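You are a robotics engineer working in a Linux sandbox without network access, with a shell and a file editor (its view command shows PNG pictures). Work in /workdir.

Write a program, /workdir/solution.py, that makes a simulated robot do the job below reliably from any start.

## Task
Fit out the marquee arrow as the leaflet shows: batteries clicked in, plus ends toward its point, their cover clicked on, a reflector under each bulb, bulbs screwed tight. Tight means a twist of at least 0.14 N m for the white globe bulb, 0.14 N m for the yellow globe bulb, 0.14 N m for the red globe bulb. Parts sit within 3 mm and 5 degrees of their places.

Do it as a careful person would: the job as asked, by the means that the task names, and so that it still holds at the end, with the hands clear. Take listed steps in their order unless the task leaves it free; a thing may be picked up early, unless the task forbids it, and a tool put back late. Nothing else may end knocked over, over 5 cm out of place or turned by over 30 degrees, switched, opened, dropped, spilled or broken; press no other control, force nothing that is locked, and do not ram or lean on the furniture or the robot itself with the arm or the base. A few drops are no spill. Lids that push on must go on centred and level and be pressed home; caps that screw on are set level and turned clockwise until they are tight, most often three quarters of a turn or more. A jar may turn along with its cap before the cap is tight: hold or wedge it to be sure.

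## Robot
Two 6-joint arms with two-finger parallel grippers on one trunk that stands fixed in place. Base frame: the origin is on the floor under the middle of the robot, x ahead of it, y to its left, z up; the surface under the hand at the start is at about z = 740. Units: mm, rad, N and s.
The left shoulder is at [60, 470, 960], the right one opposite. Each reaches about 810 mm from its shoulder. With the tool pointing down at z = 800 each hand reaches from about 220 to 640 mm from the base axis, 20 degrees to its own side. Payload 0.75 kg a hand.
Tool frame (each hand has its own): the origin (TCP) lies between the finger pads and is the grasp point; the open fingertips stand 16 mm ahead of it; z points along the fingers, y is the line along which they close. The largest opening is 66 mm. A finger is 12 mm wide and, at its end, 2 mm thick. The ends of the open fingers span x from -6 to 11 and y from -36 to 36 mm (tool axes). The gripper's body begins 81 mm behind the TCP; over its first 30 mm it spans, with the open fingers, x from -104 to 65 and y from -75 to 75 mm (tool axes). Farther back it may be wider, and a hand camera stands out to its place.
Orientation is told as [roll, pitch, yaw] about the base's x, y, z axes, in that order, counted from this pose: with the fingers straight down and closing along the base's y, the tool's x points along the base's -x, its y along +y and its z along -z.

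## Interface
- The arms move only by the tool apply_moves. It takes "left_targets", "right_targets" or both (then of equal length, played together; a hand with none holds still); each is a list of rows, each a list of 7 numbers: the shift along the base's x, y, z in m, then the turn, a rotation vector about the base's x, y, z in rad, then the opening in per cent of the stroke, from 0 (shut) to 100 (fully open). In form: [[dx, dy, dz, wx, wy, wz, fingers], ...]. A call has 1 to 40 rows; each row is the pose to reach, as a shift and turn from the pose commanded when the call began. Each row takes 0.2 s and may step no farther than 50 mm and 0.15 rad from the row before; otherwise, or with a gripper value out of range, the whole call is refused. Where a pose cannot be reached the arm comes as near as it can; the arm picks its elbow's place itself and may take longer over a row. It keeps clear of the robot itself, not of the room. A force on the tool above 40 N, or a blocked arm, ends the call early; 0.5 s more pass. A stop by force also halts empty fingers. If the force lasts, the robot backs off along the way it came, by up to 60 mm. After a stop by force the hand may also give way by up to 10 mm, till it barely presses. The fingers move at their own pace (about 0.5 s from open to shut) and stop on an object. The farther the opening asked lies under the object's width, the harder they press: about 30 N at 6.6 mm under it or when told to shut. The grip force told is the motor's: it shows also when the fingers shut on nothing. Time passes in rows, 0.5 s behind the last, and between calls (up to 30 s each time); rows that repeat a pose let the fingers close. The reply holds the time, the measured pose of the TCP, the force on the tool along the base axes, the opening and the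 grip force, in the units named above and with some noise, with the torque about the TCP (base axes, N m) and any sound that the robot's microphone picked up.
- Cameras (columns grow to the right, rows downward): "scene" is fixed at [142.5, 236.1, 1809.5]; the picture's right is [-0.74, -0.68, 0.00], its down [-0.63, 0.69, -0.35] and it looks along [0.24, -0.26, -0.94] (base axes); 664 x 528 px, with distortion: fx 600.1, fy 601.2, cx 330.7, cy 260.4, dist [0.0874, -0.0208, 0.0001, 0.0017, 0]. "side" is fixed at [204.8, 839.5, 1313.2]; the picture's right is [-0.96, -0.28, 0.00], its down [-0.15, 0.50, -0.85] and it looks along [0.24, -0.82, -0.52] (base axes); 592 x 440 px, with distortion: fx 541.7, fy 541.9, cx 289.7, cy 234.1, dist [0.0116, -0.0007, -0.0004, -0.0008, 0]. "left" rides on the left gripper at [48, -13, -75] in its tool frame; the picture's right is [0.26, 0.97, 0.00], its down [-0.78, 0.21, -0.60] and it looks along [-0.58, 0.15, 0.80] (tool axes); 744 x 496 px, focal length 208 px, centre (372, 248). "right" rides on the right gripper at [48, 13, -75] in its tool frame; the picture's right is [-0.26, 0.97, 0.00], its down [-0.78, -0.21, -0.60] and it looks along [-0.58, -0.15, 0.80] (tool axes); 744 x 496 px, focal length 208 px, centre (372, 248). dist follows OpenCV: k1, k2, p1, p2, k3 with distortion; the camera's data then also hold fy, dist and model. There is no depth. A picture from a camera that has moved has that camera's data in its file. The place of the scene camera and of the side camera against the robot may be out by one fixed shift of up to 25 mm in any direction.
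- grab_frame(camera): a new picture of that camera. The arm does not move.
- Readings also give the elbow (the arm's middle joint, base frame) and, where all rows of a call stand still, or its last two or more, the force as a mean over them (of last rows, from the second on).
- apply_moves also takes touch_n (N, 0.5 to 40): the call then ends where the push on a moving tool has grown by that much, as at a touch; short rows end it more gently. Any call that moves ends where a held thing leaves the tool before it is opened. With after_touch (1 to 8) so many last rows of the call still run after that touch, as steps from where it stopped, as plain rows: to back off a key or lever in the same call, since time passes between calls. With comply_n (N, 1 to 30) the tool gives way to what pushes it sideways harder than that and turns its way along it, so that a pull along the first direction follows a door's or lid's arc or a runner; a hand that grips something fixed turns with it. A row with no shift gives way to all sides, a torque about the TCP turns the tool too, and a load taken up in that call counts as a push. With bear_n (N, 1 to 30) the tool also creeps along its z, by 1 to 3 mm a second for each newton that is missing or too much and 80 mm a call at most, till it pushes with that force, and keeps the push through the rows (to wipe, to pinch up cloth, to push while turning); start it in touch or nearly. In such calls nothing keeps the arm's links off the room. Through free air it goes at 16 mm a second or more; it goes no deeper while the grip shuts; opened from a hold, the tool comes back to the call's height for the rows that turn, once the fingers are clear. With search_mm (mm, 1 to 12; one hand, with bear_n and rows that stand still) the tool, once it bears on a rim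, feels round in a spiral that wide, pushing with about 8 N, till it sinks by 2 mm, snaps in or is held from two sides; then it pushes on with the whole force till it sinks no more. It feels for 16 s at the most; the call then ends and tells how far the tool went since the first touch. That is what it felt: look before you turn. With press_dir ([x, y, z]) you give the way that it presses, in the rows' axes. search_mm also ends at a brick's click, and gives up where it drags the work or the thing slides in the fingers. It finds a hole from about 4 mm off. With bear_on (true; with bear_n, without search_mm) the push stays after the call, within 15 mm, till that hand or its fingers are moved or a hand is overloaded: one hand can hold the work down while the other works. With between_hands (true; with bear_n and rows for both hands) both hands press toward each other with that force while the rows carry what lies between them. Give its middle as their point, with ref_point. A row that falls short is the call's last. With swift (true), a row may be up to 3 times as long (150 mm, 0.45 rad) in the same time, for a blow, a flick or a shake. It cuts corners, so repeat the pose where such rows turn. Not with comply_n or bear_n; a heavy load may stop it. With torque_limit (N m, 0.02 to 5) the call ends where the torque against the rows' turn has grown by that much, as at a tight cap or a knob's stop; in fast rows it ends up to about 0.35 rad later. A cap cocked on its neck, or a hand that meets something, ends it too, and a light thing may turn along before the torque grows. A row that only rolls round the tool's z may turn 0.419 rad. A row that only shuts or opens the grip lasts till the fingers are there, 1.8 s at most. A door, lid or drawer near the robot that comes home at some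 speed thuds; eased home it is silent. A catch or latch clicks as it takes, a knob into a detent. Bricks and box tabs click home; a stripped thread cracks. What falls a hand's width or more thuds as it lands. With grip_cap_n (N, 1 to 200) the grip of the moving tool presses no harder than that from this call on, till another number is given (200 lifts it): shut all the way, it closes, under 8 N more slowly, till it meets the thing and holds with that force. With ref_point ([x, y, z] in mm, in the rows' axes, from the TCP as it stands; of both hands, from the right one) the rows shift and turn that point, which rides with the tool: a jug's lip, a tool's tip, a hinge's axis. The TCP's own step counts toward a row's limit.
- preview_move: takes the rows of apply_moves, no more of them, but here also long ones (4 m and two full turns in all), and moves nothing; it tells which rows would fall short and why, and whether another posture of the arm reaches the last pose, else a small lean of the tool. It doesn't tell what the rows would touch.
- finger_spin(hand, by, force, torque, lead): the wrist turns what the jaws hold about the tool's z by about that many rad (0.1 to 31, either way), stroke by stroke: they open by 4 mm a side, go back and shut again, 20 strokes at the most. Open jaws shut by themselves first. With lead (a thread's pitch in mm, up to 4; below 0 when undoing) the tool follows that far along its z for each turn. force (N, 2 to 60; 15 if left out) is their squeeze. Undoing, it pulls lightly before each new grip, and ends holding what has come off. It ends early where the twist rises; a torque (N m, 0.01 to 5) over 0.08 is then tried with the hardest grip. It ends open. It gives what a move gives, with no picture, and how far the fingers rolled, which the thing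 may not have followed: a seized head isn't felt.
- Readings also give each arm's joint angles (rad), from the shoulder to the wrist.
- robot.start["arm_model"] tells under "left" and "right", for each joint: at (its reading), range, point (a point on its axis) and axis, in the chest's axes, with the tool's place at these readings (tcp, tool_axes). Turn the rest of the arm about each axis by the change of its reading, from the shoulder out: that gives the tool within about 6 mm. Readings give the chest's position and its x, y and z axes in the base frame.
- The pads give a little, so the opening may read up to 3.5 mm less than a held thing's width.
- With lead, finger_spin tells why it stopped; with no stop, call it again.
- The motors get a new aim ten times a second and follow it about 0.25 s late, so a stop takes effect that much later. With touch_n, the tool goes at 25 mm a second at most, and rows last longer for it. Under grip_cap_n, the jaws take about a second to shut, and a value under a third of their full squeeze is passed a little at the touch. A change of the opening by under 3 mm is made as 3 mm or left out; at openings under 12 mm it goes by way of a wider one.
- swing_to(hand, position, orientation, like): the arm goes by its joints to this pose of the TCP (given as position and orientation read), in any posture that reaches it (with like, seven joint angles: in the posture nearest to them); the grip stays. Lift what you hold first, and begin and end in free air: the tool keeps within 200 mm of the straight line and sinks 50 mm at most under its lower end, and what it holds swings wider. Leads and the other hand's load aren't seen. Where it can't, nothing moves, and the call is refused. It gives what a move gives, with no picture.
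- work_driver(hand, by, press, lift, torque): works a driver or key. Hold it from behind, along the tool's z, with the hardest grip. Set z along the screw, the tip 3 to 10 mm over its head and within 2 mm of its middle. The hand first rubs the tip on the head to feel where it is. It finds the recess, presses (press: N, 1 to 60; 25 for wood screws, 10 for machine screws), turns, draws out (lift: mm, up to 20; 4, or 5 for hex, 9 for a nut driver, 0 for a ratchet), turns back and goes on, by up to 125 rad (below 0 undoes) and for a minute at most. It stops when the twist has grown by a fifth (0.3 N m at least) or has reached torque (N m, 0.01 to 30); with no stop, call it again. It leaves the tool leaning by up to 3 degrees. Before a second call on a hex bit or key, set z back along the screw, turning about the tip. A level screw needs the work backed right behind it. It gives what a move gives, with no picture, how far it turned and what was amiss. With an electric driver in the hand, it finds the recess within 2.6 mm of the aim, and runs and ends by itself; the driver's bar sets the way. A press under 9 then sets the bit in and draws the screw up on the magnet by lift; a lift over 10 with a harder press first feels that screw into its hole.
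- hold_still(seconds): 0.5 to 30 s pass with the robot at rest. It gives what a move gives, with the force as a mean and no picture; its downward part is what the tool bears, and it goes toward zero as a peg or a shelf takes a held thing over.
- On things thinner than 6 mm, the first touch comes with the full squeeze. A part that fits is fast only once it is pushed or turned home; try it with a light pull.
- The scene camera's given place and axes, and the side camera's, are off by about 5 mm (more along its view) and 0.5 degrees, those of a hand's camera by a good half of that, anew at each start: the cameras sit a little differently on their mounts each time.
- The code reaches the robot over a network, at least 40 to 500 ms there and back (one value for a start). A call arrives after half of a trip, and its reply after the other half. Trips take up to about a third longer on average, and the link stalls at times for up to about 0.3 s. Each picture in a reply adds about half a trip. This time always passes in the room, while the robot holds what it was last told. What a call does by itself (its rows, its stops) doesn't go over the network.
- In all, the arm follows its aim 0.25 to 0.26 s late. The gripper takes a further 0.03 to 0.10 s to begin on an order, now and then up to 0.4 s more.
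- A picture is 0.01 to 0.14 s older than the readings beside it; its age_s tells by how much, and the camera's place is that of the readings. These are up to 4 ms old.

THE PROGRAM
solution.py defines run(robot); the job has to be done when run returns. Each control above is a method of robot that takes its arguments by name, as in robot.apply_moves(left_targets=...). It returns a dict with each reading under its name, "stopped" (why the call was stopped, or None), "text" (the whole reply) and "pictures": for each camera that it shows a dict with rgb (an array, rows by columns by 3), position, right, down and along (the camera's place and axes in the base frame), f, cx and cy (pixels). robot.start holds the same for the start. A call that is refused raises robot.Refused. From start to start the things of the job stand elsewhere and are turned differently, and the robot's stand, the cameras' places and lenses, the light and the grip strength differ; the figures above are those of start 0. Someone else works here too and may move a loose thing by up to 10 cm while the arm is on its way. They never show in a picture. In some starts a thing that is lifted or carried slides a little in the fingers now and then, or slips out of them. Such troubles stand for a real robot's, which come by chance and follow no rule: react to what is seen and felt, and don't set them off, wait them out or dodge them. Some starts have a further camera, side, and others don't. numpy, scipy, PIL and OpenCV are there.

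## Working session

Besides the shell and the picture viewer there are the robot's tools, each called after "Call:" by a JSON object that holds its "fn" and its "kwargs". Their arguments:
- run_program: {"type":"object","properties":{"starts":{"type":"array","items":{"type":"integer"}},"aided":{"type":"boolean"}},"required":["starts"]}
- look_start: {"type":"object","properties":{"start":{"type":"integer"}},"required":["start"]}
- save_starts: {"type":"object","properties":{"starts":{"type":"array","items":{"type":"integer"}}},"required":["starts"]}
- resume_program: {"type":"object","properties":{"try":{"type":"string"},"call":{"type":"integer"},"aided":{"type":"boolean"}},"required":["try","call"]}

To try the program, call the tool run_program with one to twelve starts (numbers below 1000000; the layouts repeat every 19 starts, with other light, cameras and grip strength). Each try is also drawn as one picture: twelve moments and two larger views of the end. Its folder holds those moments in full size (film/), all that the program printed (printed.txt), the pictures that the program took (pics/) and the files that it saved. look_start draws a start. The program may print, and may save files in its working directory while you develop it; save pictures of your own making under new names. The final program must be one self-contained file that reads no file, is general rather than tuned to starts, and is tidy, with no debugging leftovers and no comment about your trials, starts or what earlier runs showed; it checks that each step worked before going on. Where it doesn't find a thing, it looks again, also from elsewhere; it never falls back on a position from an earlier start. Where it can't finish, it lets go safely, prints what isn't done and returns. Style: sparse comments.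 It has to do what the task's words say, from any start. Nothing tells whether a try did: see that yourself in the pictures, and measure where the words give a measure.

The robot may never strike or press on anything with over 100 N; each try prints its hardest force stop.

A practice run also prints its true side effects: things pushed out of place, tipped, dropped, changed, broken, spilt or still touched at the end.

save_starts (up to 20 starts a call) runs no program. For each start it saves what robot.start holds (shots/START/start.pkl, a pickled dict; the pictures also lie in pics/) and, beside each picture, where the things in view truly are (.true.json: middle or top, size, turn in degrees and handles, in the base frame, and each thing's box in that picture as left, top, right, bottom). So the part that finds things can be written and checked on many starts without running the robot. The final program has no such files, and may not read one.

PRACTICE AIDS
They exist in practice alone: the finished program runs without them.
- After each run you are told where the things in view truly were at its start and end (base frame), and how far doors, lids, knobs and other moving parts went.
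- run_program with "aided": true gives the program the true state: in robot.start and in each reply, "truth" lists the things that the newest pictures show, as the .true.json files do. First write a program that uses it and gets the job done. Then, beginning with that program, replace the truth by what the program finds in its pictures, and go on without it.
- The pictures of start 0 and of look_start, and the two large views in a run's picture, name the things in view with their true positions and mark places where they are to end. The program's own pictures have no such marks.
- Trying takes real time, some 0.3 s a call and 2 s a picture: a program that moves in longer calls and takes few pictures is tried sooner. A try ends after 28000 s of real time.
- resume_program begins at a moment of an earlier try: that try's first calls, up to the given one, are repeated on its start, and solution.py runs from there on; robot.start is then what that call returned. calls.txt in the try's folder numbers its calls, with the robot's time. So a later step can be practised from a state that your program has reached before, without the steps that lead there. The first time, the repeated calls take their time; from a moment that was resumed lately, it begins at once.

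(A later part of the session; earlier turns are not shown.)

```bash
cd /workdir && cat src/h_job.py
```

```text
# ----------------------------------------------------------------- the job

STEPS = ([('battery', k) for k in range(3)] + [('cover', 0)] + [('reflector', k) for k in range(5)]
         + [(BULBS[k], k) for k in range(4, -1, -1)])
# Views of the arrow for calibration: place on the arrow, height, yaw, lean and roll.
CALIBRATION_VIEWS = [(0, 0, 900, 0, 0.3, 0), (60, -30, 865, 0.9, 0.1, 0.15), (-70, 20, 855, -0.9, 0.15, -0.15),
                     (0, 40, 845, 0.3, 0.55, 0.2), (40, 0, 845, -0.5, 0.4, -0.3), (-30, -30, 835, 0, 0, 0)]
GREY_RING = np.vstack([segment(a + 22 * out, b + 22 * out, out, 12, None)[0] for a, b, _, out in walls()])


class Job:
    def __init__(self, robot):
        self.robot, self.bench, self.scene_pose = robot, None, None
        self.steps, self.refuted = STEPS, []
        self.hands = [Hand(robot, name) for name in ('left', 'right')]

    @property
    def remaining(self):
        return [step for step in self.steps if not self.bench or step not in self.bench.fitted]

    def scene(self):
        view = View(self.robot.grab_frame(camera='scene')['pictures']['scene'])
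        view.pose = self.scene_pose or view.pose
        return view

    def park(self, but=None):
        for hand in self.hands:
            if hand is not but:
                hand.park()

    # Getting to know the table

    def calibrate(self, hand, calibration):
        shoulder, good = hand.chain.base.p, 0
        for k, (u, v, z, yaw, lean, roll) in enumerate(CALIBRATION_VIEWS):
            point = lifted(calibration.arrow(calibration.x)([u, v, 0])[:2], z)
            out = unit((point - shoulder) * [1, 1, 0])
            tool = Pose(point, rot(out * roll) @ pointing(point, heading(out) + yaw, lean).R)
            while hand.chain.span(tool) > hand.SPAN - 5:
                tool = tool.shifted(-10 * out)
            hand.move(tool)
            view = hand.look()
            if k < 3:
                calibration.add_fingers(view)
            good += calibration.add_arrow(view)
        hand.move(hand.tool.shifted(80 * UP))
        hand.park()
        P('calibrated', hand.name, good, len(calibration.fingers))  #D
        return good >= 4

    def set_up(self):
        self.park()
        for _ in range(4):
            before = find_arrow(self.scene())
            if not before:
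                continue
            calibration = Calibration(self.hands, before.pose)
            if not all(self.calibrate(hand, calibration) for hand in self.hands):
                continue
            view = self.scene()
            after = find_arrow(view)
            if after and np.abs(view.project(after.pose(RIM)) - view.project(before.pose(RIM))).max() < 1.5:
                break
        else:
            raise Trouble('the arrow is not found')
        arrow = calibration.arrow(calibration.x)
        self.scene_pose = view.pose = arrow * after.pose.inv * view.pose
        survey = Survey(view, arrow(GREY_RING))
        trays = {name: survey.tray(name) for name in TRAYS}
        if not all(trays.values()):
            raise Trouble('the trays are not found')
        self.bench = Bench(arrow, trays, survey.clutter())
        for hand in self.hands:
            hand.bench = self.bench
        P('arrow', state_of(arrow), tb('arrow'))  #D
        self.list_parts(survey)

    def survey(self, view):
        bench = self.bench
        return Survey(view, lifted(GRID[(widened(bench.heights(), 10) == TABLE) & (bench.inside > -40)], TABLE))

    def sighted(self, survey, name):
        """Parts of a kind in a picture, set on the ground that lies under them."""
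        bench, eye = self.bench, survey.view.pose.p
        for score, pose in survey.things(name, (bench.inside > -170) & (bench.ground <= RACK_TOP)):
            def on_ray(z):
                return pose.p + (pose.p - eye) * (z - pose.p[2]) / (pose.p - eye)[2]

            ground = bench.ground_at(pose.p)
            if name in BULBS:
                racked = bench.ground_at(on_ray(IN_RACK)) == RACK_TOP
                pose = Pose(on_ray(IN_RACK if racked else min(ground, RACK_TOP) + KINDS[name].rest))
            else:
                ground = ground if ground != TRAY_RIM else TRAY_FLOOR
                pose = Pose([*on_ray(ground + 9)[:2], ground + KINDS[name].rest], pose.R @ (LYING.R if name == 'battery' else np.eye(3)))
            model = globe_model if name in BULBS else KINDS[name].model
            fit = locate([survey.view], model, [pose], disc(10, 2), [3, 3, 0.5, 0.01, 0.01, 0.08])
            misses = sum(part.kind == name and part.near(pose, 20) for part in self.refuted)
            yield Part(name, fit.pose if fit.score > 0.6 else pose, eye, 0.5 * score + 0.5 * fit.score - 0.15 * misses)

    def list_parts(self, survey, keep=False):
        """Notes the likeliest places of the parts that are still to be fitted."""
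        bench = self.bench
        busy = bool(bench.begun) or any(hand.held for hand in self.hands)
        wanted = [name for name, _ in self.remaining[busy:]]
        seats = list(bench.filled) + [('cover', 0)] * ('battery' in wanted)
        seated = [Part(name, bench.arrow * bench.seat(name, k)) for name, k in seats]
        found = bench.loose * keep + [part for name in set(wanted) for part in self.sighted(survey, name)]
        bench.loose = []
        for part in sorted(found, key=lambda part: -part.score):
            alike = [other for other in seated if other.kind == part.kind or (other.kind, part.kind) == ('reflector', 'white')]
            if (not any(part.in_line(other.pose, 14) for other in alike) and not any(part.near(other.pose, 28) for other in bench.loose)
                    and sum(other.kind == part.kind for other in bench.loose) < wanted.count(part.kind)):
                bench.loose.append(part)
                P('listed', part.kind, part.pose.p.round(), part.score, tb(part.kind, part.pose.p))  #D

    def look_again(self):
        """Finds the arrow, the trays and the loose parts anew in the scene camera's picture."""
        self.park()
        view = self.scene()
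        self.find_arrow(view)
        survey = self.survey(view)
        trays = {name: survey.tray(name) for name in TRAYS}
        if all(tray and norm(tray.p - self.bench.trays[name].p) < 150 for name, tray in trays.items()):
            P('trays', *[tray.minus(self.bench.trays[name])[[0, 1, 5]] for name, tray in trays.items()])  #D
            self.bench.set_trays(trays)
        self.list_parts(survey)

    def find_arrow(self, view):
        fit = find_arrow(view, self.bench.filled, (8, 8, 0.3, 0.001, 0.001, 0.05))
        P('scene arrow', fit and (state_of(fit.pose), fit.score), 'had', state_of(self.bench.arrow), tb('arrow'))  #D
        if fit:
            self.bench.arrow = flat(*state_of(fit.pose), ARROW_FOOT)

    def search(self, name):
        """A loose part of a kind; if none is known, it is looked for from the scene camera and the hands."""
        bench = self.bench
        strips = [(hand, y * hand.side) for hand in self.hands[::-1 if name in BULBS else 1] for y in (330, 110, 550)]
        for look in [None, 'scene'] + strips:
            if look == 'scene':
                self.look_again()
            elif look:
                hand, y = look
                self.park(but=hand)
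                hand.travel(pointing([430, y, 1030], -hand.side * math.pi / 2), None if hand.held else STROKE)
                self.list_parts(self.survey(hand.look()), keep=True)
            parts = [part for part in bench.loose if part.kind == name]
            likely = [(self.distance(self.hand_for(part), part) - 2000 * min(part.score, 0.75), part)
                      for part in parts if part.score > (0.48 if name == 'reflector' else 0.65)]
            if likely:
                return best(likely, None)
        return best([(-part.score, part) for part in parts], f'no {name} is found')

    # The work

    @staticmethod
    def distance(hand, part):
        return norm((part.pose.p - hand.chain.base.p)[:2])

    def hand_for(self, part):
        usual = self.hands[part.kind not in ('battery', 'reflector')]
        return min(self.hands, key=lambda hand: (self.distance(hand, part) > 700, hand is not usual))

    def need(self, name, k, hand=None):
        """Which hand has to reach which point of the arrow, and from how far it can."""
        hand = hand or self.hands[name not in ('battery', 'reflector')]
        return hand, self.bench.seat(name, k).p, 645 if name == 'reflector' else 574

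    def next_slide(self, needs):
        """The hand, its grip and the arrow's poses for a good part of a way to where the arrow is needed."""
        bench, routes, options = self.bench, Routes(self.bench), []
        goals = [bench.serves(routes.states, *need) for need in needs] + [bench.at_home(routes.states, 20, 0.17)]
        for arrows in itertools.islice(routes.toward(goals), 10):
            hand, (_, grip, served) = max(((hand, hand.pull(arrows)) for hand in self.hands), key=lambda option: option[1][0])
            P('pull', hand.name, grip and (grip.p, slant(grip)), len(served), len(arrows) - 1)  #D
            options += [(-len(served), (hand, grip, served))] * bool(served)
            if len(served) > 3 or 0 < len(served) == len(arrows) - 1:
                return hand, grip, served
        return best(options, 'the arrow cannot be slid into reach')

    def arrange(self, needs):
        """Slides the arrow until the first need is met or, with none, until it is back in its place."""
        bench = self.bench
        for _ in range(12):
            state = state_of(bench.arrow)
            if bench.serves(state, *needs[0][:2], needs[0][2] + 10) if needs else bench.at_home(state, 35, 0.35):
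                return
            hand, grip, arrows = self.next_slide(needs)
            self.park(but=hand)
            hand.slide(grip, arrows)
            hand.park()
            self.find_arrow(self.scene())
        raise Trouble('the arrow does not get where it is needed')

    def needs(self, hand=None):
        return [self.need(*self.remaining[0], hand)] + [self.need(*step) for step in self.remaining[1:]]

    def fetch(self, name, k):
        """The hand that holds a part for a seat, the right way round."""
        for _ in range(4):
            part = self.search(name)
            hand = self.hand_for(part)
            self.arrange(self.needs(hand))
            self.park(but=hand)
            if hand.take(part, k):
                return hand
            hand.put_down(self.bench.arrow * self.bench.seat(name, k))
        raise Trouble(f'the {name} cannot be taken the right way round')

    def fit(self):
        bench, (name, k) = self.bench, self.remaining[0]
        if bench.begun:
            hand = self.need(name, k)[0]
            self.arrange(self.needs())
            self.park(but=hand)
        else:
            hand = next((hand for hand in self.hands if hand.held), None) or self.fetch(name, k)
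            {'battery': hand.lay_in, 'cover': hand.click_on, 'reflector': hand.set_in}.get(name, hand.start_thread)(k)
        if bench.begun and name == 'battery':
            if not hand.clicked:
                hand.push_home(name, k)
        elif bench.begun:
            if name in BULBS:
                hand.screw_home(name, k)
            hand.check_seat(name, k)
        bench.fitted.add((name, k))
        bench.begun, self.refuted = None, []
        for hand in self.hands:
            hand.clicked = False

    def recover(self, lay_down):
        """Gets the hands clear after a step went wrong, and looks at the table again."""
        for hand in self.hands:
            if hand.held or hand.tool.p[2] < 900:
                hand.back_off()
            if hand.held and (lay_down or not hand.holds(hand.held.kind)):
                hand.put_down(self.bench.arrow * self.bench.seat(*self.remaining[0]))
        self.look_again()

    def insist(self, action, *arguments):
        last = None
        for attempt in range(9):
            try:
                if last:
                    self.recover(lay_down=isinstance(last, Awkward) or attempt % 2 == 0)
                return action(*arguments)
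            except Trouble as trouble:
                print('Trying again:', trouble)
                P('TROUBLE', trouble)  #D
                checkpoint(self, 'trouble')  #D
                last = trouble
                if isinstance(trouble, Missing):
                    self.refuted.append(trouble.part)
                    if trouble.part.kind in BULBS and attempt > 1:
                        self.steps = sorted(self.steps, key=lambda step: step[0] == trouble.part.kind)
        raise last

    def work(self):
        if not self.bench:
            self.set_up()
        while self.remaining:
            checkpoint(self, self.remaining[0])  #D
            self.insist(self.fit)
        checkpoint(self, 'home')  #D
        self.insist(self.arrange, [])

    def leave(self):
        for hand in self.hands:
            try:
                if hand.held:
                    hand.put_down()
                hand.park()
            except Trouble as trouble:
                print(f'The {hand.name} hand could not be cleared: {trouble}')


def run(robot):
    job = Job(robot)
    try:
        job.work()
    except Trouble as trouble:
        print(f'Not finished ({trouble}). Not done:', ', '.join(f'{name} {k + 1}' for name, k in job.remaining) or 'the arrow is not back in its place')
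    job.leave()
```

```bash
cd /workdir && cat src/g_hand.py | sed -n 1,340p
```

```text
# ---------------------------------------------------------------- handling

# point: the part's point that lies on the pads, at pad. rest: the height of its origin on the ground.
# Heights over its seat: at rim a part that misses is caught; it is lowered toward aim; below through it has entered.
Kind = namedtuple('Kind', 'model point pad width squeeze rest rim aim through turns')
KINDS = {'battery': Kind(battery_model, vec(0, 0, 0), vec(3, 0, 12), 14, 200, 7, 14, 7, 14.5, [0]),
         'cover': Kind(cover_model, vec(0, 0, 15), vec(3, 0, 12), 10, 200, 0, 7, 4, 6.2, [0, math.pi]),
         'reflector': Kind(reflector_model, vec(0, 0, 16), vec(2.5, 0, 8), 48, 12, 0, 18.5, 13, 15.5, ROUND)}
KINDS.update(dict.fromkeys(BULBS, Kind(bulb_model, vec(0, 0, 0), vec(0, 0, 5), 40, 15, 18.5, 11.8, 7.9, 10.4, -ROUND)))
LYING_TILT, MOST_SLANT, TURN_STEP, LIFT, FIRM_SQUEEZE = math.radians(69), 0.68, 0.14, 28, 21
NO_FORCE = np.zeros(3)
ORIENTATIONS = [pointing([0, 0, 0], yaw, lean).R @ rot([roll, 0, 0]) for yaw in np.radians(np.arange(0, 360, 15))
                for lean in (0, 0.15, -0.15, 0.3, -0.3, 0.45, -0.45, 0.58, -0.58, 0.68, -0.68, 0.8, -0.8, 0.92, -0.92) for roll in (0, 0.3, -0.3)]
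TILTS = [rot(tilt * rot_z(way)[:, 0]) for tilt, count in ((0.16, 6), (0.38, 12), (0.6, 18)) for way in ROUND[::36 // count]]
WALL_GRIPS = [Pose(point - WALL / 2 * out + 9 * UP, R).shifted(R @ vec(-3, 0, -16) + 5 * abs(lean) * UP)
              for a, b, along, out in walls() for way in (1, -1) for lean in (0, 0.3, -0.3, 0.5, -0.5)
              for R in [pointing(a, heading(way * along), lean).R]
              for point in np.linspace(a + 20 * along, b - 20 * along, int(norm(b - a) / 14))]


def slant(tool):
    return angle(tool.R[:, 2], -UP)


def central(grip):
    """Whether a wall grip is near enough to the arrow's middle to take most of its weight."""
    return norm((grip.p - WEIGHT_CENTRE)[:2]) < 75


def placements(held, seat):
    """Tool poses for a held part in a seat, for each turn of it that fits."""
    return [seat * Pose([0, 0, 0], rot_z(turn)) * held.pose.inv for turn in KINDS[held.kind].turns]


def best(options, complaint):
    """The thing of least cost among (cost, thing) pairs."""
    if not options:
        raise Trouble(complaint)
    return min(options, key=lambda option: option[0])[1]


class Hand(Arm):
    """An arm that handles the parts on a bench. What it holds has its pose in the tool frame."""

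    bench = None

    def park(self):
        goal = pointing([270, 560 * self.side, 1000], 0.2 * self.side)
        if norm(self.tool.p - goal.p) > 40:
            self.travel(goal)

    def travel(self, goal, opening=None):
        """Goes up, across and down to a pose, no higher than it has to."""
        start, level = self.tool, TABLE

        def raised(pose):
            return pose.shifted(UP * max(0, level - pose.p[2]))

        if self.bench:
            points = gripper_points(round(max(self.width, opening or 0)))
            if self.held:
                points = np.vstack([points, self.held.surface])
            poses = [start] + [self.chain.pose(q) for q in self.line(self.q, goal, 12.0)]
            room = headroom(widened(self.bench.heights(), 10), poses, points)
            level = max(pose.p[2] - gap for pose, gap in zip(poses, room)) + 8
        goals = [raised(start)] * int(level > start.p[2] + 2) + [raised(goal)] + [goal] * int(level > goal.p[2])
        self.move(*goals, opening=opening)

    def rate(self, poses, heights, opening):
        """For each pose a cost that grows as room gets scarce; infinite if it is blocked or out of reach."""
        costs = np.array([0.0 if self.reaches(pose, 3) else np.inf for pose in poses])
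        usable = np.flatnonzero(costs == 0)
        if len(usable):
            for margin, cost in ((2, np.inf), (5, 0.5), (9, 0.15)):
                room = headroom(widened(heights, margin), [poses[k] for k in usable], gripper_points(round(opening)))
                costs[usable[room < 0]] += cost
        for k in usable:
            costs[k] += 0.02 * abs(self.chain.joints(poses[k])[5]) + 0.01 * max(0, self.chain.span(poses[k]) - 570)
        return costs

    def see_arrow(self, view):
        """Corrects the arrow's pose from a picture."""
        view = view.past(self.held) if self.held else view
        bench, model, spread = self.bench, arrow_model(self.bench.filled), [6, 6, 1, 0.003, 0.003, 0.04]
        fit = Fit([view], model, bench.arrow, spread, (10, 6, 4, 3, 2))
        if fit.score < 0.66:
            P('arrow weak', fit.score, fit.count)  #D
            guesses = [bench.arrow.turned(rot_z(turn), self.tool.p).shifted([x, y, 0])
                       for x, y in itertools.product((-9, 0, 9), repeat=2) for turn in (-0.08, 0, 0.08)]
            fits = [Fit([view], model, guess, spread, (18, 12, 8, 5, 3, 2)) for guess in guesses]
            fit = max([fit] + fits, key=lambda fit: fit.count)
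        P('arrow', fit.pose.minus(bench.arrow) * [1, 1, 1, 1e3, 1e3, 1e3], fit.score, fit.count)  #D
        if fit.score < 0.5 or fit.count < 30:
            raise Trouble('the arrow is not where it was')
        bench.arrow = flat(*state_of(fit.pose), ARROW_FOOT)
        return fit.pose

    def holds(self, name):
        return -6.5 < self.width - KINDS[name].width < 2

    def see_held(self, view):
        """Corrects the held part's pose in the hand."""
        held, kind = self.held, KINDS[self.held.kind]
        if not self.holds(held.kind):
            raise Trouble(f'the {held.kind} is not between the fingers')
        point = held.pose(kind.point)
        turns = (0,) if held.kind in BULBS else (0, 0.12, -0.12, 0.25, -0.25, 0.4, -0.4)
        guesses = [held.pose.turned(rot_y(turn), point).shifted([0, -point[1], 0]) for turn in turns]
        views, spread = [view.within(self.tool)], [2, 0.5, 2, 0.04, 0.08, 0.04]
        fit = Fit(views, kind.model, guesses[0], spread, (5, 3, 2, 2))
        fit = clearer(fit, locate(views, kind.model, guesses, disc(8)[:, [0, 2, 1]], spread))
        if held.kind in BULBS and axis_scores(views, fit.pose.p, fit.pose.R.T[2:])[0] < -3:
            axis = AXES[np.argmax(axis_scores(views, fit.pose.p) + 4 * AXES @ fit.pose.R[:, 2])]
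            fit = Fit(views, kind.model, Pose(fit.pose.p, turn_onto(UP, axis)), spread, (5, 3, 2, 2))
        P('held', fit.pose.p, fit.pose.R[:, 2], 'moved', fit.pose.minus(held.pose) * [1, 1, 1, 1e3, 1e3, 1e3], fit.score, fit.count)  #D
        if fit.score < 0.4:
            raise Trouble(f'the {held.kind} is not seen in the hand')
        held.pose = fit.pose
        if held.kind == 'battery':
            held.pose = Pose(fit.pose.p, framed(fit.pose.R[:, 2], UP))

    # Taking a part

    def inspect(self, part):
        """Finds a loose part's exact pose from above it."""
        kind, pose, views = KINDS[part.kind], part.pose, [self.look()]
        guesses = [pose.nudged(vec(0, 0, rise, 0, 0, turn)) for rise in (0, 5, -5, 11, 17)
                   for turn in ((0,) if part.kind == 'reflector' else (0, 0.09, -0.09, 0.18, -0.18))]
        fit = locate(views, kind.model, guesses, disc(12), [4, 4, 3, 0.03, 0.03, 0.08])
        if fit.score < 0.88:
            guesses = [pose.turned(tilt, pose(kind.point)).shifted(rise * UP) for tilt in TILTS for rise in (0, 7, 14, 21)]
            fit = clearer(fit, locate(views, kind.model, guesses, disc(12), [4, 4, 4, 0.1, 0.1, 0.2]))
        P('inspect', part.kind, fit.pose.p, fit.pose.R[:, 2], 'from', fit.pose.p - pose.p, fit.score, fit.count, tb(part.kind, pose.p))  #D
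        if fit.score < 0.58 or fit.count < 15:
            raise Missing(part)
        part.pose = fit.pose
        if part.kind == 'battery':
            part.pose = Pose(fit.pose.p, framed(fit.pose.R[:, 2], -UP))

    def inspect_bulb(self, part):
        """Finds a bulb's globe and, from several sides unless it stands in the rack, its axis."""
        bench, views, centre, axis = self.bench, [], part.pose.p, np.zeros(3)
        ray = (centre - part.eye) / (centre - part.eye)[2]
        guesses = [Pose(centre + ray * (z - centre[2])) for z in TABLE + np.arange(18, 64, 6)]
        for _ in range(4):
            poses = [Pose(centre + 62 * UP - 5 * R[:, 2], R) for R in ORIENTATIONS]
            eyes = np.array([pose(self.mount.p) for pose in poses])
            costs = self.rate(poses, bench.heights(), STROKE) + [slant(pose) ** 2 for pose in poses]
            costs += 3 * np.maximum(0, unit(eyes - centre) @ axis - 0.2)
            if views:
                costs -= np.min([np.linalg.norm(eyes - view.pose.p, axis=1) for view in views], 0) / 70
            self.travel(best([option for option in zip(costs, poses) if option[0] < 9], 'a bulb is out of reach'), STROKE)
            view = self.look()
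            fit = locate([view], globe_model, guesses, disc(6 if views else 12), [4, 4, 4, 0.01, 0.01, 0.01])
            P('globe', fit.pose.p, 'from', fit.pose.p - centre, fit.score, fit.count, tb(part.kind, centre))  #D
            if fit.score < 0.55 or fit.count < 12:
                raise Missing(part)
            centre = centre if views else fit.pose.p
            view.pose = view.pose.shifted(centre - fit.pose.p)
            views.append(view)
            part.pose, ground = Pose(centre), bench.ground_at(centre)
            guesses = [Pose(centre + z * UP) for z in (0, 3, -3)]
            if bench.racked(centre):
                return
            scores = axis_scores(views, centre)
            axis, score = AXES[np.argmax(scores)], scores.max()
            P('axis', axis, math.degrees(angle(axis, UP)), score)  #D
            if views[1:] and (score > 5 * len(views) + 2 or (score > 9 and len(views) == 4)):
                guess = Pose(centre, turn_onto(UP, axis))
                part.pose = Fit(views, bulb_model, guess, [1, 1, 1, 0.08, 0.08, 0.08], (3, 2, 2)).pose
                return
            axis = axis * (score > 6)
        if centre[2] - ground < 28:
            raise Trouble('the base of a bulb is not seen')

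    def grasps(self, part, depth=1.0):
        """Costs and tool poses for gripping a loose part, with the fingertips reaching that share of their usual depth."""
        kind, axes = KINDS[part.kind], part.pose.R
        if part.kind in BULBS:
            turns = [R for R in ORIENTATIONS if abs(R[:, 1] @ axes[:, 2]) < 0.72]
        else:
            level = axes @ LYING.R.T if part.kind == 'battery' else axes
            turns = [level @ pointing(UP, yaw, lean).R for lean in (0, 0.15, -0.15, 0.3, -0.3, 0.45, -0.45)
                     for yaw in (ROUND[::2] if part.kind == 'reflector' else (0, math.pi))]
        pad = vec(*kind.pad[:2], FINGERTIP - depth * (FINGERTIP - kind.pad[2]))
        poses = [Pose(part.pose(kind.point) - R @ pad, R) for R in turns]
        costs = self.rate(poses, self.bench.heights(part), kind.width + 12)
        costs += [4 * max(0, abs(R[:, 1] @ axes[:, 2]) - 0.35) for R in turns]
        return [(cost + slant(pose) ** 2, pose) for cost, pose in zip(costs, poses) if cost < np.inf]

    def grasp_aside(self, part):
        """The best grasp for laying a part down elsewhere; a bulb that has its base up is to come down on its side."""
        options = [(cost + 3 * (1 - depth), tool) for depth in (1, 0.7, 0.4) for cost, tool in self.grasps(part, depth)]
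        if not options:
            raise Missing(part, 'cannot be gripped')
        if part.kind in BULBS:
            options = [(cost + 4 * max(0, angle(-part.pose.R[:, 2], tool.R[:, 2]) - 1.7), tool) for cost, tool in options]
        return best(options, None)

    def placings(self, held, seat, heights):
        """Costs and tool poses for a held part in a seat."""
        kind, poses = KINDS[held.kind], placements(held, seat)
        clear = UP * (kind.rim + 6) * (held.kind == 'battery')
        return self.rate([pose.shifted(clear) for pose in poses], heights, kind.width + 8), poses

    def grasp_for(self, part, seat):
        """The best grasp from which a part can go straight into its seat, or None."""
        heights, options = self.bench.heights(part), []
        for cost, tool in self.grasps(part):
            held = Part(part.kind, tool.inv * part.pose)
            if part.kind in BULBS:
                base = -held.pose.R[:, 2]
                if angle(base, UP) > MOST_SLANT or abs(base[1]) > 0.4 or (base[0] < 0.1 and angle(part.pose.R[:, 2], UP) > 0.1):
                    continue
                cost += 1.5 * angle(base, UP) ** 2 + 0.5 * abs(base[1])
            options.append((cost, tool, held))
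        found, holds = [], set()
        for cost, tool, held in sorted(options, key=lambda option: option[0]):
            if found and cost > min(total for total, _ in found):
                break
            hold = tuple((held.pose.R[:, 2] * 12).round())
            if hold in holds:
                continue
            holds.add(hold)
            if part.kind in BULBS:
                extra = 0 if len(self.stroke(held, seat, heights)) > 5 else np.inf
            else:
                extra = self.placings(held, seat, heights)[0].min()
            found += [(cost + extra, tool)] * bool(extra < np.inf)
        return best(found, None) if found else None

    def take(self, part, k):
        """Picks a part up; tells whether it is held so that it can go into seat k."""
        kind, seat = KINDS[part.kind], self.bench.arrow * self.bench.seat(part.kind, k)
        opening, self.clicked = kind.width + 14, False
        if part.kind in BULBS:
            self.inspect_bulb(part)
        else:
            self.travel(self.grasp_aside(part).shifted(40 * UP), STROKE)
            self.inspect(part)
        if any(part.near(self.bench.arrow * self.bench.seat(name, n), 8) for name, n in self.bench.fitted
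               if name == part.kind or {name, part.kind} <= set(BULBS)):
            raise Missing(part, 'that was seen is fitted already')
        if part.kind != 'cover' and part.near(seat, 6) and (part.kind in BULBS or angle(part.pose.R[:, 2], seat.R[:, 2]) < 0.1):
            self.bench.begun = part.kind, k
            raise Trouble(f'the {part.kind} is in its seat already')
        direct = self.grasp_for(part, seat)
        tool = direct or self.grasp_aside(part)
        P('grasp', tool.p, 'slant', slant(tool), 'axis in hand', tool.R.T @ part.pose.R[:, 2], bool(direct))  #D
        self.travel(tool.shifted(40 * UP), opening)
        self.move(tool.shifted(8 * UP))
        fit = Fit([self.look()], kind.model, part.pose, [3, 3, 2, 0.02, 0.02, 0.02], (6, 4, 3, 2))
        P('near', fit.pose.p - part.pose.p, fit.score, fit.count)  #D
        if fit.score < 0.45:
            raise Missing(part)
        tool, part.pose = tool.shifted(fit.pose.p - part.pose.p), fit.pose
        self.move(tool, pace=12.0)
        self.settle(tool, 1.3, 6)
        P('settled', self.tool.minus(tool)[:3])  #D
        self.grip(0, kind.squeeze)
        P('gripped', self.width, self.reply[self.name + '_grasp_force'], self.tool.minus(tool)[:3])  #D
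        self.bench.loose.remove(part)
        if not self.holds(part.kind):
            self.grip(opening)
            raise Trouble(f'the fingers missed the {part.kind}')
        self.held = Part(part.kind, self.tool.inv * part.pose)
        if part.kind in BULBS and angle(part.pose.R[:, 2], UP) < 0.5 and not self.bench.racked(part.pose.p):
            self.work_loose()
        else:
            self.move(self.tool.shifted(LIFT * UP))
        self.see_held(self.look())
        return direct is not None

    def work_loose(self):
        """Twists a bulb to and fro as it rises: outside the rack it stands upright only if its base is wedged."""
        def tray_seen():
            return Fit([self.look()], tray_model(TRAYS['right']), self.bench.trays['right'], [3, 3, 0.5, 1e-3, 1e-3, 0.02]).score

        start, before, turned = self.tool, tray_seen(), 0
        for way in (1, -1) * 8:
            rows = self.helix(way, 3.0) if turned < 20 else []
            turned += TURN_STEP * len(rows)
            stopped = rows and self.follow(rows, force=1.5 * UP)
            P('loosen', turned, self.tool.p, self.torque[2]) if rows else None  #D
            if stopped:
                raise Trouble(stopped)
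        self.move(start.shifted(LIFT * UP))
        P('tray', before, tray_seen())  #D
        if before > 0.5 and tray_seen() < 0.4 * before:
            self.move(start, pace=12.0, force=NO_FORCE)
            self.let_go(14)
            raise Trouble('the tray comes up with the bulb')

    # Putting it in or down

    def let_go(self, wider=8):
        opening, self.held = min(self.width + wider, STROKE), None
        self.relax()
        for _ in range(3):
            self.grip(opening)
            if self.width > opening - 2:
                return
        raise Trouble('the fingers do not open')

    def back_off(self):
        """Rises a little; what does not come along is let go."""
        try:
            self.move(self.tool.shifted(30 * UP))
        except Trouble:
            self.let_go(20)
            self.move(self.tool.shifted(30 * UP))
        if self.width < 4:
            self.held = None

    def layings(self):
        """Tool poses that lay the held part on free ground, the handiest first; and how it then lies."""
        bench, held, kind = self.bench, self.held, KINDS[self.held.kind]
        heights = bench.heights()
        free = (widened(heights, 44) + widened(-heights, 44) < 1) & (bench.inside > 40) & (heights < TRAY_FLOOR + 0.5)
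        room = np.minimum(cv2.distanceTransform(np.uint8(heights < TRAY_RIM + 1), cv2.DIST_L2, 5) * PIXEL, 70)
        tolls = np.linalg.norm(GRID - self.tool.p[:2], axis=-1) - 60 * (heights - TABLE) - 12 * room + np.where(free, 0, np.inf)
        resting = LYING_TILT if held.kind in BULBS else math.pi / 2 * (held.kind == 'battery')
        surface, fingers = held.surface, gripper_points(kind.width + 12)
        turns = []
        for R in ORIENTATIONS:
            low = (surface @ R[2]).min()
            fall = max(0, low + 1.5 - (fingers @ R[2] - MARGIN * np.linalg.norm(fingers, axis=1)).min())
            turns.append((2 * abs(angle(R @ held.pose.R[:, 2], UP) - resting) + fall / 10, R, low - fall))
        least = min(turn[0] for turn in turns)
        turns = [turn for turn in turns if turn[0] < least + 0.4]
        while tolls.min() < np.inf:
            spot = GRID[np.unravel_index(np.argmin(tolls), tolls.shape)]
            tolls[np.linalg.norm(GRID - spot, axis=-1) < 50] = np.inf
            poses = [Pose([*(spot - R[:2] @ held.pose.p), bench.ground_at(spot) - low], R) for _, R, low in turns]
            costs = self.rate(poses, heights, kind.width + 12) + [turn[0] + slant(pose) ** 2 for turn, pose in zip(turns, poses)]
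            ways = set()
            for k in np.argsort(costs)[:np.isfinite(costs).sum()]:
                pose = poses[k] * held.pose
```

```bash
cd /workdir && cat src/g_hand.py | sed -n 340,670p
```

```text
                pose = poses[k] * held.pose
                way = heading(pose.R[:, 2]) * (resting > 0)
                if round(way / 0.5) not in ways:
                    ways.add(round(way / 0.5))
                    pose = Pose(pose.p, rot_z(way) @ rot_y(resting)) if held.kind in BULBS else pose
                    yield poses[k], Part(held.kind, pose, pose.p + UP)

    def put_down(self, seat=None):
        """Lays the held part down, if it can so that it can be taken for its seat even should it roll a little."""
        options = []
        for tool, part in itertools.islice(self.layings(), 40 if seat else 1):
            base, good = part.pose([0, 0, -BULB_LENGTH]), 0
            for roll in (0, 0.2, -0.2) if seat else ():
                if not self.grasp_for(Part(part.kind, part.pose.turned(rot_z(roll), base)), seat):
                    break
                good += 1
            options.append((-good, (tool, part)))
            if good == 3:
                break
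        tool, part = best(options, f'there is no room to put the {self.held.kind} down')
        P('put down', tool.p, slant(tool), (tool.R @ self.held.pose.R)[:, 2], len(options), min(cost for cost, _ in options))  #D
        self.travel(tool.shifted(20 * UP))
        self.move(tool, pace=12.0, force=NO_FORCE)
        self.let_go(14)
        self.move(self.tool.shifted(40 * UP))
        self.bench.loose.append(part)

    def placing(self, seat):
        """The tool's best pose for putting the held part in a seat."""
        heights = self.bench.heights()
        if self.held.kind in BULBS:
            options = [(0, pose) for pose in self.stroke(self.held, seat, heights)[:1]]
        else:
            options = [option for option in zip(*self.placings(self.held, seat, heights)) if option[0] < np.inf]
        if not options:
            raise Awkward(f'the {self.held.kind} cannot be put in as it is held')
        return best(options, None)

    def approach(self, k, tool=None):
        """Brings the held part just over seat k; the seat's pose and the tool's pose for it, as pictures have them."""
        kind, local = KINDS[self.held.kind], self.bench.seat(self.held.kind, k)
        for _ in range(8):
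            near, hold = tool is not None, self.held.pose.R[:, 2]
            if near:
                self.move(tool.shifted((kind.rim + 3) * UP), pace=15.0)
            else:
                tool = self.placing(self.bench.arrow * local)
                self.travel(tool.shifted((kind.rim + 14) * UP))
            view = self.look()
            self.see_held(view)
            seat = Pose(self.see_arrow(view)(local.p), self.bench.arrow.R @ local.R)
            tool = min(placements(self.held, seat), key=lambda pose: norm(pose.minus(tool)[3:]))
            if angle(hold, self.held.pose.R[:, 2]) > 0.12 or not self.reaches(tool, -5):
                self.move(self.tool.shifted(12 * UP))
                tool = None
            elif near:
                return seat, tool
        raise Awkward(f'the {self.held.kind} keeps sliding in the fingers')

    def entries(self, k):
        """Lowers the held part at seat k, again and again round the aim; yields whenever it gets past the rim."""
        kind, tool = KINDS[self.held.kind], None
        for n in range(21):
            beside = rot_z(2.4 * n)[:, 0] * 0.55 * math.sqrt(max(0, n - 2))
            if n % 3 == 0 or not tool:
                seat, tool = self.approach(k, tool)
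            else:
                self.move(tool.shifted(beside + (kind.rim + 2) * UP), pace=12.0)
            self.settle(tool.shifted(beside + (kind.rim + 2) * UP), 0.6, 3)
            self.move(tool.shifted(beside + kind.aim * UP), pace=4.0, force=NO_FORCE)
            P('peck', n, self.bench.arrow.R.T @ (self.tool(self.held.pose.p) - seat.p), self.force)  #D
            if self.over(seat) < kind.through:
                yield seat, tool.shifted(beside)
                self.move(self.tool.shifted((kind.rim + 10) * UP))
                tool = None
        raise Awkward(f'the {self.held.kind} does not go in')

    def over(self, seat):
        """The held part's height over its seat."""
        return (self.tool(self.held.pose.p) - seat.p)[2]

    def press(self, tool, most):
        """Presses down at a pose's place, harder and harder; tells whether the part has clicked home."""
        for force in range(4, most + 1, 4):
            if not self.clicked:
                self.bear(self.chain.joints(Pose([*tool.p[:2], self.tool.p[2]], tool.R)), -force * UP)
                P('press', force, self.tool.p - tool.p, self.force, self.clicked)  #D
        self.relax()
        return self.clicked

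    def click_on(self, k):
        for _, tool in self.entries(k):
            if self.press(tool, 32):
                return self.let_go(6)

    def lay_in(self, k):
        """Lays the held battery level in its slot; a pinch is too weak to press it home for certain."""
        for seat, tool in self.entries(k):
            for _ in range(4):
                if self.press(tool, 8):
                    return self.let_go(5)
                self.see_held(self.look())
                rise = (self.tool.R @ self.held.pose.R)[2, 2]
                P('lying', rise, self.over(seat), self.bench.arrow.R.T @ (self.tool(self.held.pose.p) - seat.p))  #D
                if abs(rise) < 0.07 and self.over(seat) < 8.8:
                    self.bench.begun = 'battery', k
                    return self.let_go(5)
                # An end that is caught on the slot's wall tips up; the nub at the plus end is caught lower down.
                tool = tool.shifted(seat.R[:, 2] * (1.2 if rise < -0.035 else -1.2))
                eased = Pose([*tool.p[:2], self.tool.p[2] + 2.5], tool.R)
                for _ in range(2):
                    self.move(eased, pace=6.0, force=NO_FORCE)
                self.move(eased.shifted(-4 * UP), pace=4.0, force=NO_FORCE)

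    def hover(self, name, k, opening):
        """Goes to just over the part in a seat, turning the hand as little as it can."""
        above = Part(name, (self.bench.arrow * self.bench.seat(name, k)).shifted(24 * UP))
        options = [(cost + norm(pose.minus(self.tool)[3:]), pose) for cost, pose in self.grasps(above)]
        tool = best(options, f'the seat of the {name} is out of reach')
        self.travel(tool, opening)
        return tool

    def push_home(self, name, k):
        """Presses a battery that lies in its slot down with the fingertips until it clicks."""
        bench, kind = self.bench, KINDS[name]
        tool = self.hover(name, k, kind.width + 10)
        seat = self.see_arrow(self.look()) * bench.seat(name, k)
        self.grip(4)
        tool = tool.shifted(seat.p + kind.rest * UP - tool([kind.pad[0], 0, FINGERTIP]))
        self.settle(tool.shifted(9 * UP), 1.0)
        self.move(tool.shifted(4 * UP), pace=4.0, force=NO_FORCE)
        if not self.press(tool, 32) and (self.tool.p - tool.p)[2] > 1.2:
            bench.begun = None
            raise Trouble('the battery does not click in')

    def set_in(self, k):
        seat, _ = next(self.entries(k))
        for push in (0, 2, 4):
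            if self.over(seat) > 2.5:
                self.move(self.tool.shifted((0.5 - self.over(seat)) * UP), pace=6.0, force=-push * UP)
                P('set', self.tool(self.held.pose.p) - seat.p, self.force)  #D
        if self.over(seat) > 4:
            raise Trouble('the reflector sticks on its socket')
        self.bench.begun = 'reflector', k
        self.let_go()

    def check_seat(self, name, k):
        """Makes sure, by one of some pictures, that a reflector or a bulb sits in its place."""
        bench, model = self.bench, globe_model if name in BULBS else seated_reflector_model
        if norm(self.tool.p - bench.arrow(bench.seat(name, k).p)) > 60:
            self.hover(name, k, STROKE)
        for rise, turn in ((30, 0), (10, 0.6), (10, 0.6)):
            self.move(Pose(self.tool.p + rise * UP, self.tool.R @ rot_z(-turn * np.sign(self.q[5]))))
            view = self.look()
            seat = self.see_arrow(view) * bench.seat(name, k)
            fit = Fit([view], model, seat, [2, 2, 3, 0.06, 0.06, 0.06], (5, 3, 2, 2))
            P('seated', name, k, fit.pose.minus(seat) * [1, 1, 1, 1e3, 1e3, 1e3], fit.score, fit.count, tb(name, seat.p))  #D
            if fit.score > 0.42 and norm(fit.pose.p - seat.p) < 2.8 and angle(fit.pose.R[:, 2], UP) < 0.08:
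                return
        bench.begun = bench.begun if name in BULBS else None
        raise Trouble(f'the {name} is not in its seat')

    # Screwing a bulb in

    def stroke(self, held, seat, heights):
        """The longest run of tool poses that turns a held bulb clockwise in its socket."""
        costs, poses = self.placings(held, seat, heights)
        runs = [[]]
        for cost, pose in zip(np.tile(costs, 2), poses * 2):
            if cost == np.inf:
                runs.append([])
            else:
                runs[-1].append(pose)
        return max(runs, key=len)[:len(poses) - 3]

    def helix(self, way, lead):
        """Joint rows that turn the held bulb about the upright as far as there is room, rising by lead each turn."""
        start, heights = self.tool, widened(self.bench.heights(), 2)
        axis, rows = start(self.held.pose.p), [self.q]
        while len(rows) < 45:
            turned = TURN_STEP * len(rows)
            pose = start.turned(rot_z(way * turned), axis).shifted(UP * lead * turned / (2 * math.pi))
            q = self.chain.joints(pose)
            blocked = headroom(heights, [pose], gripper_points(KINDS[self.held.kind].width + 8))[0] < 0
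            if blocked or not self.reaches(pose, -5) or np.abs(q - rows[-1]).max() > 0.5:
                break
            rows.append(q)
        return rows[1:]

    def turn(self, push):
        """One clockwise stroke from where the tool is; tells whether a rising twist ended it."""
        rows = self.helix(-1, -PITCH)
        if not rows:
            raise Trouble('there is no room to turn the bulb')
        before = self.q[5], self.tool(self.held.pose.p)  #D
        stopped = self.follow(rows, force=-push * UP, torque_limit=0.15)
        P('turn', len(rows) * TURN_STEP, self.q[5] - before[0], self.tool(self.held.pose.p) - before[1], self.force, self.torque, self.width)  #D
        if stopped and 'torque' not in stopped:
            raise Trouble(stopped)
        return bool(stopped)

    def regrip(self, name, k):
        """Takes a bulb that stands in its socket from above, at a stroke's start; tells how high it stands."""
        bench, kind = self.bench, KINDS[name]
        run = self.stroke(Part(name, Pose(kind.pad, DOWNWARD)), bench.arrow * bench.seat(name, k), bench.heights())
        tool = best([(0, pose) for pose in run[:1]], 'the socket is out of reach').shifted(6 * UP)
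        if slant(self.tool) > 0.04 or norm(self.tool.p - tool.p) > 9:
            self.move(self.tool.shifted(40 * UP))
            self.travel(tool.shifted(40 * UP), kind.width + 14)
            self.move(tool)
        else:
            self.follow([np.r_[self.q[:5], self.chain.joints(tool)[5]]])
        view = self.look()
        seat = self.see_arrow(view) * bench.seat(name, k)
        fit = locate([view], globe_model, [seat.shifted(z * UP) for z in range(0, 13, 2)], disc(2), [2, 2, 2, 0.01, 0.01, 0.01])
        P('regrip', fit.pose.p - seat.p, fit.score, fit.count, tb(name, seat.p))  #D
        if fit.score < 0.55:
            bench.begun = None
            raise Trouble('the bulb is not in its socket')
        centre = vec(*seat.p[:2], fit.pose.p[2])
        self.settle(tool.shifted(centre - tool(kind.pad)), 0.8, 3)
        self.grip(0, kind.squeeze)
        self.held = Part(name, self.tool.inv * Pose(centre))
        return centre[2] - seat.p[2]

    def start_thread(self, k):
        next(self.entries(k))
        self.bench.begun = self.held.kind, k
        try:
            self.turn(3.5)
        finally:
            self.let_go(16)

    def screw_home(self, name, k):
        """Turns a bulb that stands in its socket, stroke by stroke, until it is down and tight."""
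        idle = [0.1]
        for _ in range(12):
            height, start = self.regrip(name, k), self.q[5]
            try:
                resists = self.turn(3.0 if height > THREAD - 1 else 0.5) or self.torque[2] > 0.22
                height -= (self.q[5] - start) * PITCH / (2 * math.pi)
                if not resists:
                    idle.append(self.torque[2])
                elif height < 2 and self.tighten(np.median(idle)):
                    return
            finally:
                self.let_go(16)
        raise Trouble('the bulb does not get tight')

    def tighten(self, idle):
        """Twists on until the fingers slide or the torque is far over what the wrist needs by itself."""
        self.grip(0, FIRM_SQUEEZE)
        twists = [self.torque[2] - idle]
        while twists[-1] < 0.29 and len(twists) < 12 and self.aim[5] < self.chain.limits[5, 1] - 0.03:
            self.send([self.aim + vec(0, 0, 0, 0, 0, 0.012)] * 2)
            twists.append(self.torque[2] - idle)
        P('tighten', np.array(twists), idle, self.q[5])  #D
        return np.mean(twists[-3:] if twists[-1] < 0.29 else twists[-1]) > 0.23

    # Sliding the arrow

    def pull(self, arrows):
        """The best grip on a wall for sliding the arrow through these poses: merit, grip and the poses it serves."""
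        bench, points = self.bench, gripper_points(14)
        loads = [drag_load(before, after) for before, after in zip(arrows, arrows[1:])]
        grips = [grip for grip in WALL_GRIPS if self.reaches(arrows[0] * grip, 6)]
        if not grips:
            return 0, None, []
        costs = self.rate([arrows[0] * grip for grip in grips], bench.heights(walls=False), 14)
        around, options = widened(bench.heights(arrow=False), 4), [(0, None, [])]
        # Feet that are off the table catch on its edge unless their end of the arrow is raised.
        hanging = lifted(OUTLINE, 0)[bench.overhang(state_of(arrows[0])) > SAFE_OVERHANG + 15] - WEIGHT_CENTRE
        for cost, grip in zip(costs, grips):
            tools, levers = [arrows[0] * grip], []
            for arrow, (force, moment) in zip(arrows[1:] if cost < np.inf else [], loads):
                lever = 0 if central(grip) else abs(moment - np.cross(grip.p, force)[2])
                tool = arrow * grip
                if (np.maximum(np.array(levers + [lever]) - 60, 0).sum() > 120 or not self.reaches(tool, 6)
                        or abs(self.chain.joints(tool)[5] - self.chain.joints(tools[-1])[5]) > 1):
                    break
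                tools.append(tool)
                levers.append(lever)
            if levers:
                count = int(np.argmin(np.r_[headroom(around, tools[1:], points) > 0, False]))
                merit = count / (1 + np.mean(levers) / 200 + 0.3 * cost + 0.3 * slant(grip))
                catches = len(hanging) and not (central(grip) and hanging.mean(0) @ (grip.p - WEIGHT_CENTRE) > 0)
                options.append((merit / (1 + 9 * catches), grip, arrows[1:count + 1]))
        return max(options, key=lambda option: option[0])

    def raise_by(self, rise):
        """Lifts a load by about so many mm; tells the force that it takes."""
        start = self.tool
        for weight in (6, 8, 9.5, 11):
            self.move(start.shifted(rise * UP), pace=6.0, force=weight * UP)
            P('raise', weight, (self.tool.p - start.p)[2], self.force)  #D
            if (self.tool.p - start.p)[2] > rise / 3:
                break
        return weight

    def slide(self, grip, arrows):
        """Pinches a wall and slides the arrow through the poses; near its middle, the wall is raised a little."""
        bench = self.bench
        self.travel((bench.arrow * grip).shifted(30 * UP), 30)
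        self.see_arrow(self.look())
        tool = bench.arrow * grip
        self.move(tool.shifted(15 * UP), opening=14)
        self.move(tool, pace=12.0)
        self.settle(tool, 1.5)
        self.grip(0)
        P('pinch', self.width, self.tool.minus(tool)[:3], tb('arrow'))  #D
        if not 0.3 < self.width < 6:
            self.grip(14)
            raise Trouble('the fingers missed the wall')
        grip = bench.arrow.inv * self.tool
        try:
            rise, weight, drag = (7, self.raise_by(7), 1.2) if central(grip) else (0, -1.5, 3.5)
            rows = [self.chain.joints(arrow * grip.shifted(rise * UP), 3.0) for arrow in arrows]
            ways = [after.R @ drag_load(before, after)[0] for before, after in zip([bench.arrow] + arrows, arrows)]
            stopped = self.follow(rows, force=drag * np.array(ways) + weight * UP)
            P('slid', weight, self.tool.minus(arrows[-1] * grip), self.force, self.torque, self.width)  #D
            bench.arrow = flat(*state_of(self.tool * grip.inv), ARROW_FOOT)
            if stopped:
                raise Trouble(stopped)
            if rise:
                self.move(bench.arrow * grip, pace=4.0, force=NO_FORCE)
        finally:
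            self.let_go(12)
        self.move(self.tool.shifted(45 * UP))
```

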